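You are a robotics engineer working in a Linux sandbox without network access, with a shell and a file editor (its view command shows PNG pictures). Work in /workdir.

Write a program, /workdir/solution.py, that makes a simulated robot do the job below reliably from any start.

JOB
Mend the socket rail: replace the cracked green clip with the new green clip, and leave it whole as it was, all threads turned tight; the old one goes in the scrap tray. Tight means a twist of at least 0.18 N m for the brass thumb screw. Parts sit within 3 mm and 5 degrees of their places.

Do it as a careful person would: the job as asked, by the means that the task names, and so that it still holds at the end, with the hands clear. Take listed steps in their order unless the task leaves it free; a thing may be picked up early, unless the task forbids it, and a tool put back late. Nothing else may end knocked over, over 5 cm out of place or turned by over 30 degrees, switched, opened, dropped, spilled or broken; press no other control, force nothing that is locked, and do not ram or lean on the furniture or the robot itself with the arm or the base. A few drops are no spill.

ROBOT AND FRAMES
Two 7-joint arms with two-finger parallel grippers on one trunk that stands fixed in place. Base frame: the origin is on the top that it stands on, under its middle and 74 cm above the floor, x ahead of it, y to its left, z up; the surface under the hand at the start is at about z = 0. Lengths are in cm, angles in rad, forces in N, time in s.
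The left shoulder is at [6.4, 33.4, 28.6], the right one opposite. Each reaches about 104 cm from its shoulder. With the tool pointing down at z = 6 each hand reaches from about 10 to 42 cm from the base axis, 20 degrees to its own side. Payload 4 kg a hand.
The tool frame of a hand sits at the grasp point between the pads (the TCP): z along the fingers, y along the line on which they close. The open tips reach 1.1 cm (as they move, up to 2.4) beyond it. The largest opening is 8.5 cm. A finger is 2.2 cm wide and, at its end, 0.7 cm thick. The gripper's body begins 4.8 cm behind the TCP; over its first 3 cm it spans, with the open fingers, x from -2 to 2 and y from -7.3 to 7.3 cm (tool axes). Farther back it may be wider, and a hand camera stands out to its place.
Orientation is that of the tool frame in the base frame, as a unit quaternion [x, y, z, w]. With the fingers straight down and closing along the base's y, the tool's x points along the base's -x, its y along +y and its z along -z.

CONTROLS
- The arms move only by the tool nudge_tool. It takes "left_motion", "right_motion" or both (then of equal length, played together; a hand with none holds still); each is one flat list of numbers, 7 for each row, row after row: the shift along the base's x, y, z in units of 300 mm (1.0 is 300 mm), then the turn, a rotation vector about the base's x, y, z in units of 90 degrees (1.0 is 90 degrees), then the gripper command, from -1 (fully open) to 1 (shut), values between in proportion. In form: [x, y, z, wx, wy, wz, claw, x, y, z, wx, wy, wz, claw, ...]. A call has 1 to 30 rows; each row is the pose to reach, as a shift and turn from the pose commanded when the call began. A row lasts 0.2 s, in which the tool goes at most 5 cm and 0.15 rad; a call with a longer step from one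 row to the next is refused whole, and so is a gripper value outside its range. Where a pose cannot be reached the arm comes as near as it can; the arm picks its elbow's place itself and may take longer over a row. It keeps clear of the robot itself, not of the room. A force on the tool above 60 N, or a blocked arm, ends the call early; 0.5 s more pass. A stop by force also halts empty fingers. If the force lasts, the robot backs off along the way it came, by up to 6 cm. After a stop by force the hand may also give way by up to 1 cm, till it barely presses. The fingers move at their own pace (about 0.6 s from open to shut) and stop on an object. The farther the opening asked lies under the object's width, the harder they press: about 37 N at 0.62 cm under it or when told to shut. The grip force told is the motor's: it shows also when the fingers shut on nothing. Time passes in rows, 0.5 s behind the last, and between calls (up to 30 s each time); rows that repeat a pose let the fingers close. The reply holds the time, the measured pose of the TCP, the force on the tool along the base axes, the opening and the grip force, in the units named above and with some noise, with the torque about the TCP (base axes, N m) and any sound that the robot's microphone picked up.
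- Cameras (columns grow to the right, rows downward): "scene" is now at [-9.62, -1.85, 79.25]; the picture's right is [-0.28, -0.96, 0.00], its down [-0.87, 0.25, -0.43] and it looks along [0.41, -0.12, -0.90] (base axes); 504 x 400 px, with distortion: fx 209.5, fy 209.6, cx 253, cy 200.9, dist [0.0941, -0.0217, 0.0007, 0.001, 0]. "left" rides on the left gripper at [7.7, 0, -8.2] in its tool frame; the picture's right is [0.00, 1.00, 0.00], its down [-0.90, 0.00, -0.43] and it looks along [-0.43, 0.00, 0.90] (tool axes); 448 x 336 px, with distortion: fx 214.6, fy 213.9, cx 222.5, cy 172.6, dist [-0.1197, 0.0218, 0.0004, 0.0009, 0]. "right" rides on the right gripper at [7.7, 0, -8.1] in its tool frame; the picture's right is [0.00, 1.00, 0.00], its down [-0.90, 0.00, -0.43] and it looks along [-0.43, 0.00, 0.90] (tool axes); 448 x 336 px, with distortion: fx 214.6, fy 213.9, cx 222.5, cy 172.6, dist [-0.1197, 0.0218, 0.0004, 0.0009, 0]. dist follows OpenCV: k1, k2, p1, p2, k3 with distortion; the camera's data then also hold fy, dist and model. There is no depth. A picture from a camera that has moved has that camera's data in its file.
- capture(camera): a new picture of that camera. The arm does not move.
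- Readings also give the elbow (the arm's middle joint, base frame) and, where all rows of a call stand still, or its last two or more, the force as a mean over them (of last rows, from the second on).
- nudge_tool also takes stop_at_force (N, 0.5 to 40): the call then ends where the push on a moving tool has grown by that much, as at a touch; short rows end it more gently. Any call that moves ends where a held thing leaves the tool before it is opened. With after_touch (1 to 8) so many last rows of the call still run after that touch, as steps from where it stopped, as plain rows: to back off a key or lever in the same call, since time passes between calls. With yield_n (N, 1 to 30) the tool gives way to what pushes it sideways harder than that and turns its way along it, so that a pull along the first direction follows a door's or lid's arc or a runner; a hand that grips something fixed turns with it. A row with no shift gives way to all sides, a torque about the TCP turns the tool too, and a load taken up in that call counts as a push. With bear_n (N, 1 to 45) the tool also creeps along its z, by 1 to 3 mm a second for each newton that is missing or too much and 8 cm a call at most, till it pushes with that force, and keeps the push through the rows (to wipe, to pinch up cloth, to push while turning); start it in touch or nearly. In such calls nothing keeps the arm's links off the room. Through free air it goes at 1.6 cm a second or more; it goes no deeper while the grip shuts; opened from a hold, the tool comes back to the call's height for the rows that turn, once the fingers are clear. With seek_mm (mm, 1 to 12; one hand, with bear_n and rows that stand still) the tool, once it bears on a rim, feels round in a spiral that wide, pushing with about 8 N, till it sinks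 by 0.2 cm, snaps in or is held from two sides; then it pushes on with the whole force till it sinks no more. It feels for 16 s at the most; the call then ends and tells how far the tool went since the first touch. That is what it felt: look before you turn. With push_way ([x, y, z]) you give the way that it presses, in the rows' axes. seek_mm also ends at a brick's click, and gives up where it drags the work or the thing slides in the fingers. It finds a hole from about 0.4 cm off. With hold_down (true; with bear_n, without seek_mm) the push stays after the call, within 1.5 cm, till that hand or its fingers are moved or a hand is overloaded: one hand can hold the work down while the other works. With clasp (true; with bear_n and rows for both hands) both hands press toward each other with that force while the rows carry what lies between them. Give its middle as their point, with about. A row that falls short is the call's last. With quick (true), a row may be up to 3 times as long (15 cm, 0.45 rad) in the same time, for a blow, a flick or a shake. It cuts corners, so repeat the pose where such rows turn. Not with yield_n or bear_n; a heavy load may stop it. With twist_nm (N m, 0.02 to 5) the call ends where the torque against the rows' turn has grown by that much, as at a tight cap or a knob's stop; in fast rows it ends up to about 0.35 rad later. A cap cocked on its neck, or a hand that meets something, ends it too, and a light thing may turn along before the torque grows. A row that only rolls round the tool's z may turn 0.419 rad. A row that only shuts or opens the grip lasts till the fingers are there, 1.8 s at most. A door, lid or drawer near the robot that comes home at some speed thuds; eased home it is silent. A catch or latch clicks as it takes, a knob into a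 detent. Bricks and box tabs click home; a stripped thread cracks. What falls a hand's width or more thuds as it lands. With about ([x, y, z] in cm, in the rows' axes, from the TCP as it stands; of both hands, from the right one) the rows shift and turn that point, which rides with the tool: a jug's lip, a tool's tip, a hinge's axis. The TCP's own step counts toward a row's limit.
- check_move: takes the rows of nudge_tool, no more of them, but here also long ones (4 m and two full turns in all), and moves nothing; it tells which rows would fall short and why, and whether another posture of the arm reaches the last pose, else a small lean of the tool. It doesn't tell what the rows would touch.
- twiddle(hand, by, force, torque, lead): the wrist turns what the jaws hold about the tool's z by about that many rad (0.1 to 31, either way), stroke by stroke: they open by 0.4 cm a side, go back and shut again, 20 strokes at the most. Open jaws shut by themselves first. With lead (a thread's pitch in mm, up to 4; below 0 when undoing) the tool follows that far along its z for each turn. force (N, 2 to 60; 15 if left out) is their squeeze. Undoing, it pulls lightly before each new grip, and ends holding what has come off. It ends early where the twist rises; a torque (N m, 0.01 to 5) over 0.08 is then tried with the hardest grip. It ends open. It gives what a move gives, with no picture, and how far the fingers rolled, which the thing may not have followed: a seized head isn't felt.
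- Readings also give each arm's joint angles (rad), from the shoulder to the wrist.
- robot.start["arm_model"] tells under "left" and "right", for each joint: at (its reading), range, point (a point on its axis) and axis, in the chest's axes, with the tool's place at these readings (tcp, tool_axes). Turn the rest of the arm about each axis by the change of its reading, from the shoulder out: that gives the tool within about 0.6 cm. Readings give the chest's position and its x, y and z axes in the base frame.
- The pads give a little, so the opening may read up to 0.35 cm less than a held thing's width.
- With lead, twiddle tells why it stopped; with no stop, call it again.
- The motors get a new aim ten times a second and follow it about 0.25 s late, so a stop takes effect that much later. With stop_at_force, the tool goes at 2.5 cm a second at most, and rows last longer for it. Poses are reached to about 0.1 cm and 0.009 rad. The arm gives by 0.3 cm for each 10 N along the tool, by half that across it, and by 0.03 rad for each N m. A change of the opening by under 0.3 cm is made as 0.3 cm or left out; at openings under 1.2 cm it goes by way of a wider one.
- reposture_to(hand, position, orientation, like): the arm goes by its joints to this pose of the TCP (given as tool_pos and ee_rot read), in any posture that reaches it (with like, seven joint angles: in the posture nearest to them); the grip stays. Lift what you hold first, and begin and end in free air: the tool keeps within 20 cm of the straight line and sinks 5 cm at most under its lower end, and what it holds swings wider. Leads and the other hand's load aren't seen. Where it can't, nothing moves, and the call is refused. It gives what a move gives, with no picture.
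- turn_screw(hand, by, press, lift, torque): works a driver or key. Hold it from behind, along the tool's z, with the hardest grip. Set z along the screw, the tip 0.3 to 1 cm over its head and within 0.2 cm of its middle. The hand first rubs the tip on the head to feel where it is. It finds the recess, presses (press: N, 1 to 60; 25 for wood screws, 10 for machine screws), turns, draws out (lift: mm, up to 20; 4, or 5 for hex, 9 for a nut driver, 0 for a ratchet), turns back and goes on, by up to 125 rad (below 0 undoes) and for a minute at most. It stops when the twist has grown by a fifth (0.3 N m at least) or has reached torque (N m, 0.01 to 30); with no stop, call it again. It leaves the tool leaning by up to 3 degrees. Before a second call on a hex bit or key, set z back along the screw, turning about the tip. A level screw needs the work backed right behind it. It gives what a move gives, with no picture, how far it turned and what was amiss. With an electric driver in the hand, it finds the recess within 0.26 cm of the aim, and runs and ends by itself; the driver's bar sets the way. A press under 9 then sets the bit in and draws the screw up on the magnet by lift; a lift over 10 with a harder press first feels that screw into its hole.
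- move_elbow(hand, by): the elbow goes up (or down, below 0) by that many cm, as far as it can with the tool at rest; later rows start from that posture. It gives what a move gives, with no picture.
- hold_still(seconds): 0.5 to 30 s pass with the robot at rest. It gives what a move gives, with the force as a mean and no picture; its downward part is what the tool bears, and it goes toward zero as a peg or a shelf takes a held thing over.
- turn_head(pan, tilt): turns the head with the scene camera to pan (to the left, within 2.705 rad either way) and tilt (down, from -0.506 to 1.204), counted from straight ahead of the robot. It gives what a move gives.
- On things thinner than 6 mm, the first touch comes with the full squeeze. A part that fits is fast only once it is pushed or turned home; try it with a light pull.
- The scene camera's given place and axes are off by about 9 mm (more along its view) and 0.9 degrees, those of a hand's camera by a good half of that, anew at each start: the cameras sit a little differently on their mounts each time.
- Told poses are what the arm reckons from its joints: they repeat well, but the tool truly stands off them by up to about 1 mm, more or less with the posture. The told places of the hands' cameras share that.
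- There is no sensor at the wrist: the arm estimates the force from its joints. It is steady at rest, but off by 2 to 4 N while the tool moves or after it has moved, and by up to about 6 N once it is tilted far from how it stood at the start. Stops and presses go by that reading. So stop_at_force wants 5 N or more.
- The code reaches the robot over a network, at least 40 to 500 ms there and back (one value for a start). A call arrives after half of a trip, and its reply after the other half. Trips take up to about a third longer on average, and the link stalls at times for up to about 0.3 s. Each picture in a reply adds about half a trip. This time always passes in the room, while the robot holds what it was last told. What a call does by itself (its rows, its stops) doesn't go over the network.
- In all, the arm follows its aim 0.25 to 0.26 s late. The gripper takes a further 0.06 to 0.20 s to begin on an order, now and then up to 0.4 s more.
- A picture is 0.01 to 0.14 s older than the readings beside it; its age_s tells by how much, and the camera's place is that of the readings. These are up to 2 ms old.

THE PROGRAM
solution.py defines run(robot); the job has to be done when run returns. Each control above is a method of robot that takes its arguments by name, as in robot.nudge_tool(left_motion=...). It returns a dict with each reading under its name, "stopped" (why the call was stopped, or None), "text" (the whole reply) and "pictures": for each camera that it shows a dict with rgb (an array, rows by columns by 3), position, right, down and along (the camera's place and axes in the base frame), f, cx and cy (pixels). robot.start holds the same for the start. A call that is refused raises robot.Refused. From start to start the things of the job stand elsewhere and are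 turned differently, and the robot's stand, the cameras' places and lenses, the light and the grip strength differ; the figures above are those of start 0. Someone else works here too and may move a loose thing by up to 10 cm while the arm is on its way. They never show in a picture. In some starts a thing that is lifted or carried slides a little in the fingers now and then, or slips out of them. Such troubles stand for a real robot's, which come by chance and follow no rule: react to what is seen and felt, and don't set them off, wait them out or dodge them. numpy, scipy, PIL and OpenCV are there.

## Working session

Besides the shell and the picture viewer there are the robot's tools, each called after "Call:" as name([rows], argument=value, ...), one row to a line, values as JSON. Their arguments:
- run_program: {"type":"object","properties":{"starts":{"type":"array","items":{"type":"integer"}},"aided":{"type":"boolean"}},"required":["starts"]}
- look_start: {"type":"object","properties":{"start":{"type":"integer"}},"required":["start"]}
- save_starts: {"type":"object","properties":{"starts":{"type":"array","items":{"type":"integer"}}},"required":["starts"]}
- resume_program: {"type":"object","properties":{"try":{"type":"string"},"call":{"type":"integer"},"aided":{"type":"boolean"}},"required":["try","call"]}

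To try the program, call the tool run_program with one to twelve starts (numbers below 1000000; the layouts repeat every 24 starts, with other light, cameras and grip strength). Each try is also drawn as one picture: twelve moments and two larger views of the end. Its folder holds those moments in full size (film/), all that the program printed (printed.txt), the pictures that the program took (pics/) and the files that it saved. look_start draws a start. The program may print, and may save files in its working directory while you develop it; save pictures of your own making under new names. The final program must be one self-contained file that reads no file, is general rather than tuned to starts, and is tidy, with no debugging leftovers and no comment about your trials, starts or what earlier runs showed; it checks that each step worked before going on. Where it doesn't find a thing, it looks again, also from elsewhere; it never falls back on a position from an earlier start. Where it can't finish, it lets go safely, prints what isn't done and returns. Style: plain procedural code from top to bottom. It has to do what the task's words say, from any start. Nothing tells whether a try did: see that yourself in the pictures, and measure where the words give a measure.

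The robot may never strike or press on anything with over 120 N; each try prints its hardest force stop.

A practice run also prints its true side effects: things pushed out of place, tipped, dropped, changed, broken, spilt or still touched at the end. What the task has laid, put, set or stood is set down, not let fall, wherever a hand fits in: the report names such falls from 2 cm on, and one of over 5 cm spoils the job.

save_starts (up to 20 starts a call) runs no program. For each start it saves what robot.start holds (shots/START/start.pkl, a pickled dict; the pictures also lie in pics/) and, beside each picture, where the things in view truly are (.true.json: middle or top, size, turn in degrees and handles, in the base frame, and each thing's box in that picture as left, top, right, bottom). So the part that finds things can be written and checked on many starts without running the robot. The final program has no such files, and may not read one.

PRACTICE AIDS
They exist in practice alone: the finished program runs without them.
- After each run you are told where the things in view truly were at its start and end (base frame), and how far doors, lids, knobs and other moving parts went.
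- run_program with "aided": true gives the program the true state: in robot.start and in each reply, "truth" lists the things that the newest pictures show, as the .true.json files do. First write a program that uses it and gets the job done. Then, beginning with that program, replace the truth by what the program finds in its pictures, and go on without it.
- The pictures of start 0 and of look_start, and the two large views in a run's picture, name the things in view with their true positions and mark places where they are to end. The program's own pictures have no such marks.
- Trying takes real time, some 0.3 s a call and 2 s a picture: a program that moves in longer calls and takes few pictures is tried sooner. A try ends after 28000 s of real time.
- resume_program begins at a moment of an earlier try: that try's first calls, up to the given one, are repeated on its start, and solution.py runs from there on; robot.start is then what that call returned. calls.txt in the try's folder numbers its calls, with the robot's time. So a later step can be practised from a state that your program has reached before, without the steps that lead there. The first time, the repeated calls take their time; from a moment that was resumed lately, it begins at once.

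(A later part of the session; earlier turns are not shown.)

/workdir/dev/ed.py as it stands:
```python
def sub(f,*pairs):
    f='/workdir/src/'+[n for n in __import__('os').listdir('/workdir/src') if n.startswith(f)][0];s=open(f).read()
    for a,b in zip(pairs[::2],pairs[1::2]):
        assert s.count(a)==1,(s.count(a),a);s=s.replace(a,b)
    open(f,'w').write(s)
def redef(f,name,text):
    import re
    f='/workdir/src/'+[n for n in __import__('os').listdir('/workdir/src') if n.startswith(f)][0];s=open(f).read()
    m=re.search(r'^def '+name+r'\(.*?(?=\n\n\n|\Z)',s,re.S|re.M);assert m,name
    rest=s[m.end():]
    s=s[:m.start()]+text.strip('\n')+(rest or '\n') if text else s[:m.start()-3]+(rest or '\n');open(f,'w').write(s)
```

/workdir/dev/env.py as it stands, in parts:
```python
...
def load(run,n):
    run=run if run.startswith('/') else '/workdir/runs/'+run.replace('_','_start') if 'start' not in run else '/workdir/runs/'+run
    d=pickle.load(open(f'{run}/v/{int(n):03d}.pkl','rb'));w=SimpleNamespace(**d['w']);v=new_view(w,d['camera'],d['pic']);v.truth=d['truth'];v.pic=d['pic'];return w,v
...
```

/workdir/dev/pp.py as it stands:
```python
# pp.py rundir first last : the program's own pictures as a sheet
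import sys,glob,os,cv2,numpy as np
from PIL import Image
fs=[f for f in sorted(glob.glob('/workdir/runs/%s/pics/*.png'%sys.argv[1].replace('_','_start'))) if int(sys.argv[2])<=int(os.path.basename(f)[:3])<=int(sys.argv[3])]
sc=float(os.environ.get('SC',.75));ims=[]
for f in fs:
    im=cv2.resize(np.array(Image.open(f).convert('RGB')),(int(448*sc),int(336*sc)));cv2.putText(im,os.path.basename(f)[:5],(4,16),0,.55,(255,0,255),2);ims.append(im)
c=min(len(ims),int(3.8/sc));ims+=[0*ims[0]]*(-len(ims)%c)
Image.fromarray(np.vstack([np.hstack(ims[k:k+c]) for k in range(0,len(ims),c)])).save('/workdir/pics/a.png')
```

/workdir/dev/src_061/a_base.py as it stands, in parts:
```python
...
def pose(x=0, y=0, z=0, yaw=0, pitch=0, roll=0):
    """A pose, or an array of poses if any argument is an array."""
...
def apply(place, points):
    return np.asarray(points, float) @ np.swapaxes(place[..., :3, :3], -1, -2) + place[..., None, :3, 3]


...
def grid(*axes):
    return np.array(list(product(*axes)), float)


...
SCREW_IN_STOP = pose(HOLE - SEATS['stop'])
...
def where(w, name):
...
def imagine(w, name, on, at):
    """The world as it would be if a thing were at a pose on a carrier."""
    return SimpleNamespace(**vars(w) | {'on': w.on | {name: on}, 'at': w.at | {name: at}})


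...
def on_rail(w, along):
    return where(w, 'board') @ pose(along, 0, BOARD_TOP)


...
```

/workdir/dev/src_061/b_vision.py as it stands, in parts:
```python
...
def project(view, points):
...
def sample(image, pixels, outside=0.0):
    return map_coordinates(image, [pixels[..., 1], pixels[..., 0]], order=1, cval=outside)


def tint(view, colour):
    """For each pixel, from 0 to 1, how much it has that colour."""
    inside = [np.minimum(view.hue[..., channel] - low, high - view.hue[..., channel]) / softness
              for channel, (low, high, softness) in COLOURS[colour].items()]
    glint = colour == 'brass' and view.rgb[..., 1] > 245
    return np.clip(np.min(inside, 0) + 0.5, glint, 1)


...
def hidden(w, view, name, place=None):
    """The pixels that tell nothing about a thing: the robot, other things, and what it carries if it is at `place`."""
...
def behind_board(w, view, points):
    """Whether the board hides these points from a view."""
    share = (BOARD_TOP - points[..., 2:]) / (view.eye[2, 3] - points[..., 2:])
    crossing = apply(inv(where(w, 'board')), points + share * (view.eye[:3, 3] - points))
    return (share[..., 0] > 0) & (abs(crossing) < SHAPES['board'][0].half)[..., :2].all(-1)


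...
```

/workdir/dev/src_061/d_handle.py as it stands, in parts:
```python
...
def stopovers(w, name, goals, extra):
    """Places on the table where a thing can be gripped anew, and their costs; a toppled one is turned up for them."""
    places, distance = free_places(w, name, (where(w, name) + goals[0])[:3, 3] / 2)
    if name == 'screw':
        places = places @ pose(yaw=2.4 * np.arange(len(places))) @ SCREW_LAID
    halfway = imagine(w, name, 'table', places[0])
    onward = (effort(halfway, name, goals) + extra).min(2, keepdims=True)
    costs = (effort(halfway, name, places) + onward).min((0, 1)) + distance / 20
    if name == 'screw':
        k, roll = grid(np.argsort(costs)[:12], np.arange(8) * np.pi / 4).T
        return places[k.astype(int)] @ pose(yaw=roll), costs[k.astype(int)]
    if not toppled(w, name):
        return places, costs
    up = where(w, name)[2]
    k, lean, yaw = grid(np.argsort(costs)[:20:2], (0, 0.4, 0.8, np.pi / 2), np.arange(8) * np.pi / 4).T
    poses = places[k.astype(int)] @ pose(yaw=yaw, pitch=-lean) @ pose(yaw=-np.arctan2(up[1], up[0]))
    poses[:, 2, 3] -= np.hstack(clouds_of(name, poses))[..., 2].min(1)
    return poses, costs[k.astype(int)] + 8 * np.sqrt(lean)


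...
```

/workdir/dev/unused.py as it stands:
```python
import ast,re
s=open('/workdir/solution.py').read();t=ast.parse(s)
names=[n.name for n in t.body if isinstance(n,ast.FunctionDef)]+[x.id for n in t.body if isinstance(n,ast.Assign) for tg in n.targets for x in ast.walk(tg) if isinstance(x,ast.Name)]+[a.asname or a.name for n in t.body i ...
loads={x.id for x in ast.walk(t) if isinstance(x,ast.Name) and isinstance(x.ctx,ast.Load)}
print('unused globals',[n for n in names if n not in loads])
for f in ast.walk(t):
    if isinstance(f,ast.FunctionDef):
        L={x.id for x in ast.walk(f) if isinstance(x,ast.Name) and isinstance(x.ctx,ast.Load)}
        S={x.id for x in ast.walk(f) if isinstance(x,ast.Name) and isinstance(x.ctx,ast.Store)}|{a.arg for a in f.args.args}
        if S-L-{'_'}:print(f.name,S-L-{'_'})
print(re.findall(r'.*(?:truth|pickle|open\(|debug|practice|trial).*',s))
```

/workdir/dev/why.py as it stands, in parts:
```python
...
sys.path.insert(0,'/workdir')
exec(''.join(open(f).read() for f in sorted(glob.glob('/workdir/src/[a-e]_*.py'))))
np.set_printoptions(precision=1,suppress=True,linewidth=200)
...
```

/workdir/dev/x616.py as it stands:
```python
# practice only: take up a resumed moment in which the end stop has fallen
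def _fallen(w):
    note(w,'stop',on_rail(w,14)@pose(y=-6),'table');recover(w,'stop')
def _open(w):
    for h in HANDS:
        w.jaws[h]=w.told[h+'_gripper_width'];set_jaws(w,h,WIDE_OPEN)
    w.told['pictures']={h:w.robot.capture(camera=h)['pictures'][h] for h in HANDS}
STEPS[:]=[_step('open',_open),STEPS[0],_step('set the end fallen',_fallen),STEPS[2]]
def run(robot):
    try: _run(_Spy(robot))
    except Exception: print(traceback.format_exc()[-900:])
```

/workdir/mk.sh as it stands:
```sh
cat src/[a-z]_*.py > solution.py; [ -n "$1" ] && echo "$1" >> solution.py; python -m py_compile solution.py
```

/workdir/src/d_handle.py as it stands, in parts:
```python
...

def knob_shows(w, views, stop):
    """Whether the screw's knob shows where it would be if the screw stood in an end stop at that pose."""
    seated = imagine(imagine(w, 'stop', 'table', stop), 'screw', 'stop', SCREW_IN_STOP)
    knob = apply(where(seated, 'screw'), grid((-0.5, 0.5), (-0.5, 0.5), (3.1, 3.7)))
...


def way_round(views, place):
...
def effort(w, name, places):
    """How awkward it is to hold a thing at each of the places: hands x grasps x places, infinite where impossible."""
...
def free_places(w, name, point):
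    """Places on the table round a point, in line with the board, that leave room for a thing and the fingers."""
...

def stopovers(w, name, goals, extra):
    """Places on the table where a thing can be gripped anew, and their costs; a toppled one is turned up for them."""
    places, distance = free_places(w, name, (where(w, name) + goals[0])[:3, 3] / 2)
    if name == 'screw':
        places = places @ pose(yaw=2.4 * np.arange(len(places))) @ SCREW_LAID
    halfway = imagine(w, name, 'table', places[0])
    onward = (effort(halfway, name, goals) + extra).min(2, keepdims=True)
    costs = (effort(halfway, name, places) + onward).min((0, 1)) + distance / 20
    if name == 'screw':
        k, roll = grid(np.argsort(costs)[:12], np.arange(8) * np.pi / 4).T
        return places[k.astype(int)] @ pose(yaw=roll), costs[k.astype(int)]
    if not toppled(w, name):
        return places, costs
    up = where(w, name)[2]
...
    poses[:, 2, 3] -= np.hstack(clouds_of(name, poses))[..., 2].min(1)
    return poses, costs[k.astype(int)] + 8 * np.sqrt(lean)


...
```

```bash
cd /workdir && python - <<'EOF'
import sys; sys.path.insert(0,'dev')
from ed import *
import glob
def which(s): return [f.split('/')[-1][0] for f in glob.glob('/workdir/src/[a-e]_*.py') if s in open(f).read()][0]
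redef(which('def knob_shows'),'knob_shows','''
def knob_shows(w, views, stop):
    """Whether the screw's knob shows where it would be if the screw stood in an end stop at that pose."""
    seated = imagine(imagine(w, 'stop', 'table', stop), 'screw', 'stop', SCREW_IN_STOP)
    knob = apply(where(seated, 'screw'), grid((-0.5, 0.5), (-0.5, 0.5), (3.1, 3.7)))
    views = [view for view in views if (inv(stop) @ view.eye)[2, 3] > -6]  # from below, the stop hides the knob
    signs = [(tint(view, 'brass') - 0.5) * (1 - hidden(seated, view, 'screw')) for view in views]
    return sum(sample(sign, project(view, knob)) @ ~behind_board(w, view, knob) for sign, view in zip(signs, views)) > 0
''')
sub(which('def stopovers'),'''    k, lean, yaw = grid(np.argsort(costs)[:20:2], (0, 0.4, 0.8, np.pi / 2), np.arange(8) * np.pi / 4).T
    poses = places[k.astype(int)] @ pose(yaw=yaw, pitch=-lean) @ pose(yaw=-np.arctan2(up[1], up[0]))
''','''    sides = (-np.pi / 2, np.pi / 2) if up[2] < -0.95 else [np.arctan2(up[1], up[0])]  # upside down, it tips either way
    k, lean, yaw, side = grid(np.argsort(costs)[:20:2], (0, 0.4, 0.8, np.pi / 2), np.arange(8) * np.pi / 4, sides).T
    poses = places[k.astype(int)] @ pose(yaw=yaw, pitch=-lean) @ pose(yaw=-side)
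''')
EOF
cat > dev/t616d.py <<'EOF'
exec(open('/workdir/dev/env.py').read())
w=SimpleNamespace(**pickle.load(open('/workdir/dev/w616.pkl','rb')));P=where(w,'stop');t=time.time()
places, distance = free_places(w, 'stop', on_rail(w, 17)[:3, 3])
G,c=stopovers(w,'stop',places,distance/8);E=effort(w,'stop',np.r_[[P],G]);print(len(G),np.isfinite(c).sum(),E.shape,np.isfinite(E[...,0]).sum(1),np.isfinite(E[...,1:]).any(2).sum(1),np.isfinite(E[...,:1]+E[...,1:]+c).sum(),time.time()-t)
import resource;print(resource.getrusage(0).ru_maxrss/1e6,'GB')
EOF
OMP_NUM_THREADS=1 python dev/t616d.py; cat src/[a-e]_*.py | awk 'length>120'
```

```text
640 640 (2, 180, 641) [21 33] [36 30] 3 6.489250659942627
0.226064 GB
```

```bash
cd /workdir && python - <<'EOF'
import sys; sys.path.insert(0,'dev')
from ed import *
import glob
def which(s): return [f.split('/')[-1][0] for f in glob.glob('/workdir/src/[a-e]_*.py') if s in open(f).read()][0]
sub(which('def stopovers'),'''    sides = (-np.pi / 2, np.pi / 2) if up[2] < -0.95 else [np.arctan2(up[1], up[0])]  # upside down, it tips either way
''','''    flipped = up[2] < -0.95  # then it is first laid on either of its sides
    sides = (-np.pi / 2, np.pi / 2) if flipped else [np.arctan2(up[1], up[0])]
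''','pose(yaw=yaw, pitch=-lean) @ pose(yaw=-side)','pose(yaw=yaw, pitch=-lean - flipped * np.pi / 2) @ pose(yaw=-side)')
EOF
OMP_NUM_THREADS=1 python dev/t616d.py; bash mk.sh "$(cat dev/x616.py)"
```

```text
640 640 (2, 180, 641) [21 33] [162 150] 3382 11.181060314178467
0.339132 GB
```

Call:
resume_program(try="062_start616", call=191, aided=true)

```text
start 616: the program ran to its end; ended at 999 s after 237 calls; force stops 0; side effects: none; picture: runs/065_start616/film.png
truly, at the start (base frame, cm): socket rail board middle [42.0, 34.4, 1.9], turned -133.0 degrees; red clip middle [52.9, 46.2, 3.6], turned -133.0 degrees; red-banded socket middle [52.9, 46.2, 5.6], turned -133.0 degrees; white clip middle [50.3, 43.4, 3.6], turned -133.0 degrees; white-banded socket middle [50.3, 43.4, 5.6], turned -133.0 degrees; yellow clip middle [47.7, 40.6, 3.6], turned -133.0 degrees; yellow-banded socket middle [47.7, 40.6, 5.6], turned -133.0 degrees; green clip middle [33.6, 51.3, 1.4], turned -142.0 degrees; green-banded socket middle [45.1, 37.8, 5.6], turned -133.0 degrees; orange clip middle [42.5, 35.0, 3.6], turned -133.0 degrees; orange-banded socket middle [42.5, 35.0, 5.6], turned -133.0 degrees; blue clip middle [40.0, 32.2, 3.6], turned -133.0 degrees; blue-banded socket middle [40.0, 32.2, 5.6], turned -133.0 degrees; end stop middle [36.9, 28.9, 3.0], turned -133.0 degrees; brass thumb screw middle [36.2, 28.1, 3.8], turned -133.0 degrees; cracked green clip middle [45.1, 37.8, 3.6], turned -133.0 degrees
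truly, at the end (base frame, cm): socket rail board middle [42.0, 34.3, 1.9], turned -133.0 degrees; white-banded socket middle [50.3, 43.3, 5.6], turned -133.0 degrees; yellow clip middle [47.7, 40.5, 3.6], turned -133.0 degrees; yellow-banded socket middle [47.7, 40.5, 5.6], turned -133.0 degrees; green clip middle [33.6, 51.3, 1.4], turned -142.0 degrees; green-banded socket middle [45.2, 37.7, 5.6], turned -133.0 degrees; orange clip middle [42.6, 34.9, 3.6], turned -133.0 degrees; orange-banded socket middle [42.6, 34.9, 5.6], turned -133.0 degrees; blue clip middle [40.0, 32.1, 3.6], turned -133.0 degrees; blue-banded socket middle [40.0, 32.1, 5.6], turned -133.0 degrees; end stop middle [31.6, 35.7, 0.8], turned -133.0 degrees; brass thumb screw middle [30.8, 35.0, 2.2], turned -148.0 degrees; cracked green clip middle [45.2, 37.7, 3.6], turned -133.0 degrees; scrap tray top [17.5, 18.7, 0.4], turned -143.0 degrees; scrap tray middle [17.5, 18.7, 1.3], turned -143.0 degrees; socket rail leaflet middle [47.2, 9.1, 13.3], turned -121.0 degrees
The socket rail is mended.
```

```bash
cd /workdir; grep -E 'LIE|approach [a-z]|RECOVER|CARRY|STOP|NOTHELD' runs/065_start616/log.txt | cut -c1-150; cat src/[a-e]_*.py > solution.py; diff solution.py dev/solution_061.py; cat fk.sh
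```

```text
 596.5 RECOVER stop
 627.3 LIE v13 stop score 0.041 [27.11, 35.05, 0.8] lean 169 yaw -180 TRUE ([27.1, 35.2, 0.8], 180, 0.0)
 660.7 LIE v17 stop score 0.062 [27.0, 35.01, 0.68] lean 3 yaw -180 TRUE ([27.1, 35.2, 0.8], 180, 0.0)
 660.7 RECOVER screw
 682.3 LIE v21 screw score 0.048 [27.3, 28.47, 2.11] lean 179 yaw 39 TRUE ([27.3, 28.6, 2.2], 180, -111.0)
 682.3 CARRY stop
 707.9 approach stop ('left', 90, 51)
 729.5 RECOVER stop
 753.5 LIE v28 stop score 0.072 [35.82, 43.79, 1.63] lean 92 yaw -129 TRUE ([35.9, 44.0, 1.7], 90, -133.0)
 780.6 approach stop ('left', -90, -68)
 795.5    #128 nudge l set_down/lower [31.85, 40.54, 2.62] f [-1.6, 1.1, 0.2] w 5.08 30.4 sw9 q7 -0.26 STOP stopped in row 8 (left hand): the force on
 799.1 RECOVER stop
 822.7 LIE v35 stop score 0.078 [31.03, 40.34, 0.67] lean 2 yaw 139 TRUE ([31.1, 40.5, 0.8], 0, 140.0)
 822.7 CARRY screw
 822.7 approach screw None
 846.5 approach screw ('right', 0, 33)
 869.5 RECOVER screw
 904.3 LIE v42 screw score 0.060 [23.5, 42.67, 1.29] lean 93 yaw -153 TRUE ([23.6, 42.7, 1.3], 90, 30.0)
 924.8 approach screw ('left', 0, -60)
 945.3 RECOVER screw
 984.2 approach stop ('left', 180, 0)
870,873c870,872
<     knob = apply(where(seated, 'screw'), grid((-0.5, 0.5), (-0.5, 0.5), (3.1, 3.7)))
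<     views = [view for view in views if (inv(stop) @ view.eye)[2, 3] > -6]  # from below, the stop hides the knob
<     signs = [(tint(view, 'brass') - 0.5) * (1 - hidden(seated, view, 'screw')) for view in views]
<     return sum(sample(sign, project(view, knob)) @ ~behind_board(w, view, knob) for sign, view in zip(signs, views)) > 0
---
>     knob = apply(where(seated, 'screw'), [(0, 0, 3.4)])
>     signs = [(tint(view, 'brass') - 0.4) * (1 - hidden(seated, view, 'screw')) for view in views]
>     return sum(sample(sign, project(view, knob))[0] for sign, view in zip(signs, views)) > 0
1138,1141c1137,1138
<     flipped = up[2] < -0.95  # then it is first laid on either of its sides
<     sides = (-np.pi / 2, np.pi / 2) if flipped else [np.arctan2(up[1], up[0])]
<     k, lean, yaw, side = grid(np.argsort(costs)[:20:2], (0, 0.4, 0.8, np.pi / 2), np.arange(8) * np.pi / 4, sides).T
<     poses = places[k.astype(int)] @ pose(yaw=yaw, pitch=-lean - flipped * np.pi / 2) @ pose(yaw=-side)
---
>     k, lean, yaw = grid(np.argsort(costs)[:20:2], (0, 0.4, 0.8, np.pi / 2), np.arange(8) * np.pi / 4).T
>     poses = places[k.astype(int)] @ pose(yaw=yaw, pitch=-lean) @ pose(yaw=-np.arctan2(up[1], up[0]))
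export OMP_NUM_THREADS=1 OPENBLAS_NUM_THREADS=1; python dev/fake.py $(seq 0 11) > /tmp/f1.txt 2>&1 & python dev/fake.py $(seq 12 23) > /tmp/f2.txt 2>&1; wait; cat /tmp/f1.txt /tmp/f2.txt | sed 's/Not done.*//; s/The socket rail is mended.//' | paste - - | cut -c1-300
```

```bash
cd /workdir && cat src/[a-e]_*.py > solution.py && python -m py_compile solution.py; awk 'length>120' solution.py; python dev/unused.py; ls runs/062_start619/pics | grep png | cut -c1-5 | tr '\n' ' '; SC=0.5 python dev/pp.py 062_619 80 380
```

```text
unused globals []
[]
000_l 000_r 000_s 003_s 015_l 025_r 027_r 030_r 034_r 036_r 045_l 047_l 057_r 088_r 090_r 095_r 107_r 109_r 118_r 122_r 131_r 136_l 138_l 144_r 153_r 158_l 160_l 168_l 182_l 188_l 195_l 200_l 201_l 207_l 215_r 221_r 225_r 229_r 240_r 245_r 248_r 257_r 261_r 267_r 272_l 274_l 280_r 282_r 291_l 299_l 306_r 312_l 314_l 320_r 323_r 327_r 335_r 338_r 347_r 349_r 356_r 360_r 361_r 362_r 366_r 398_r 400_r 
```

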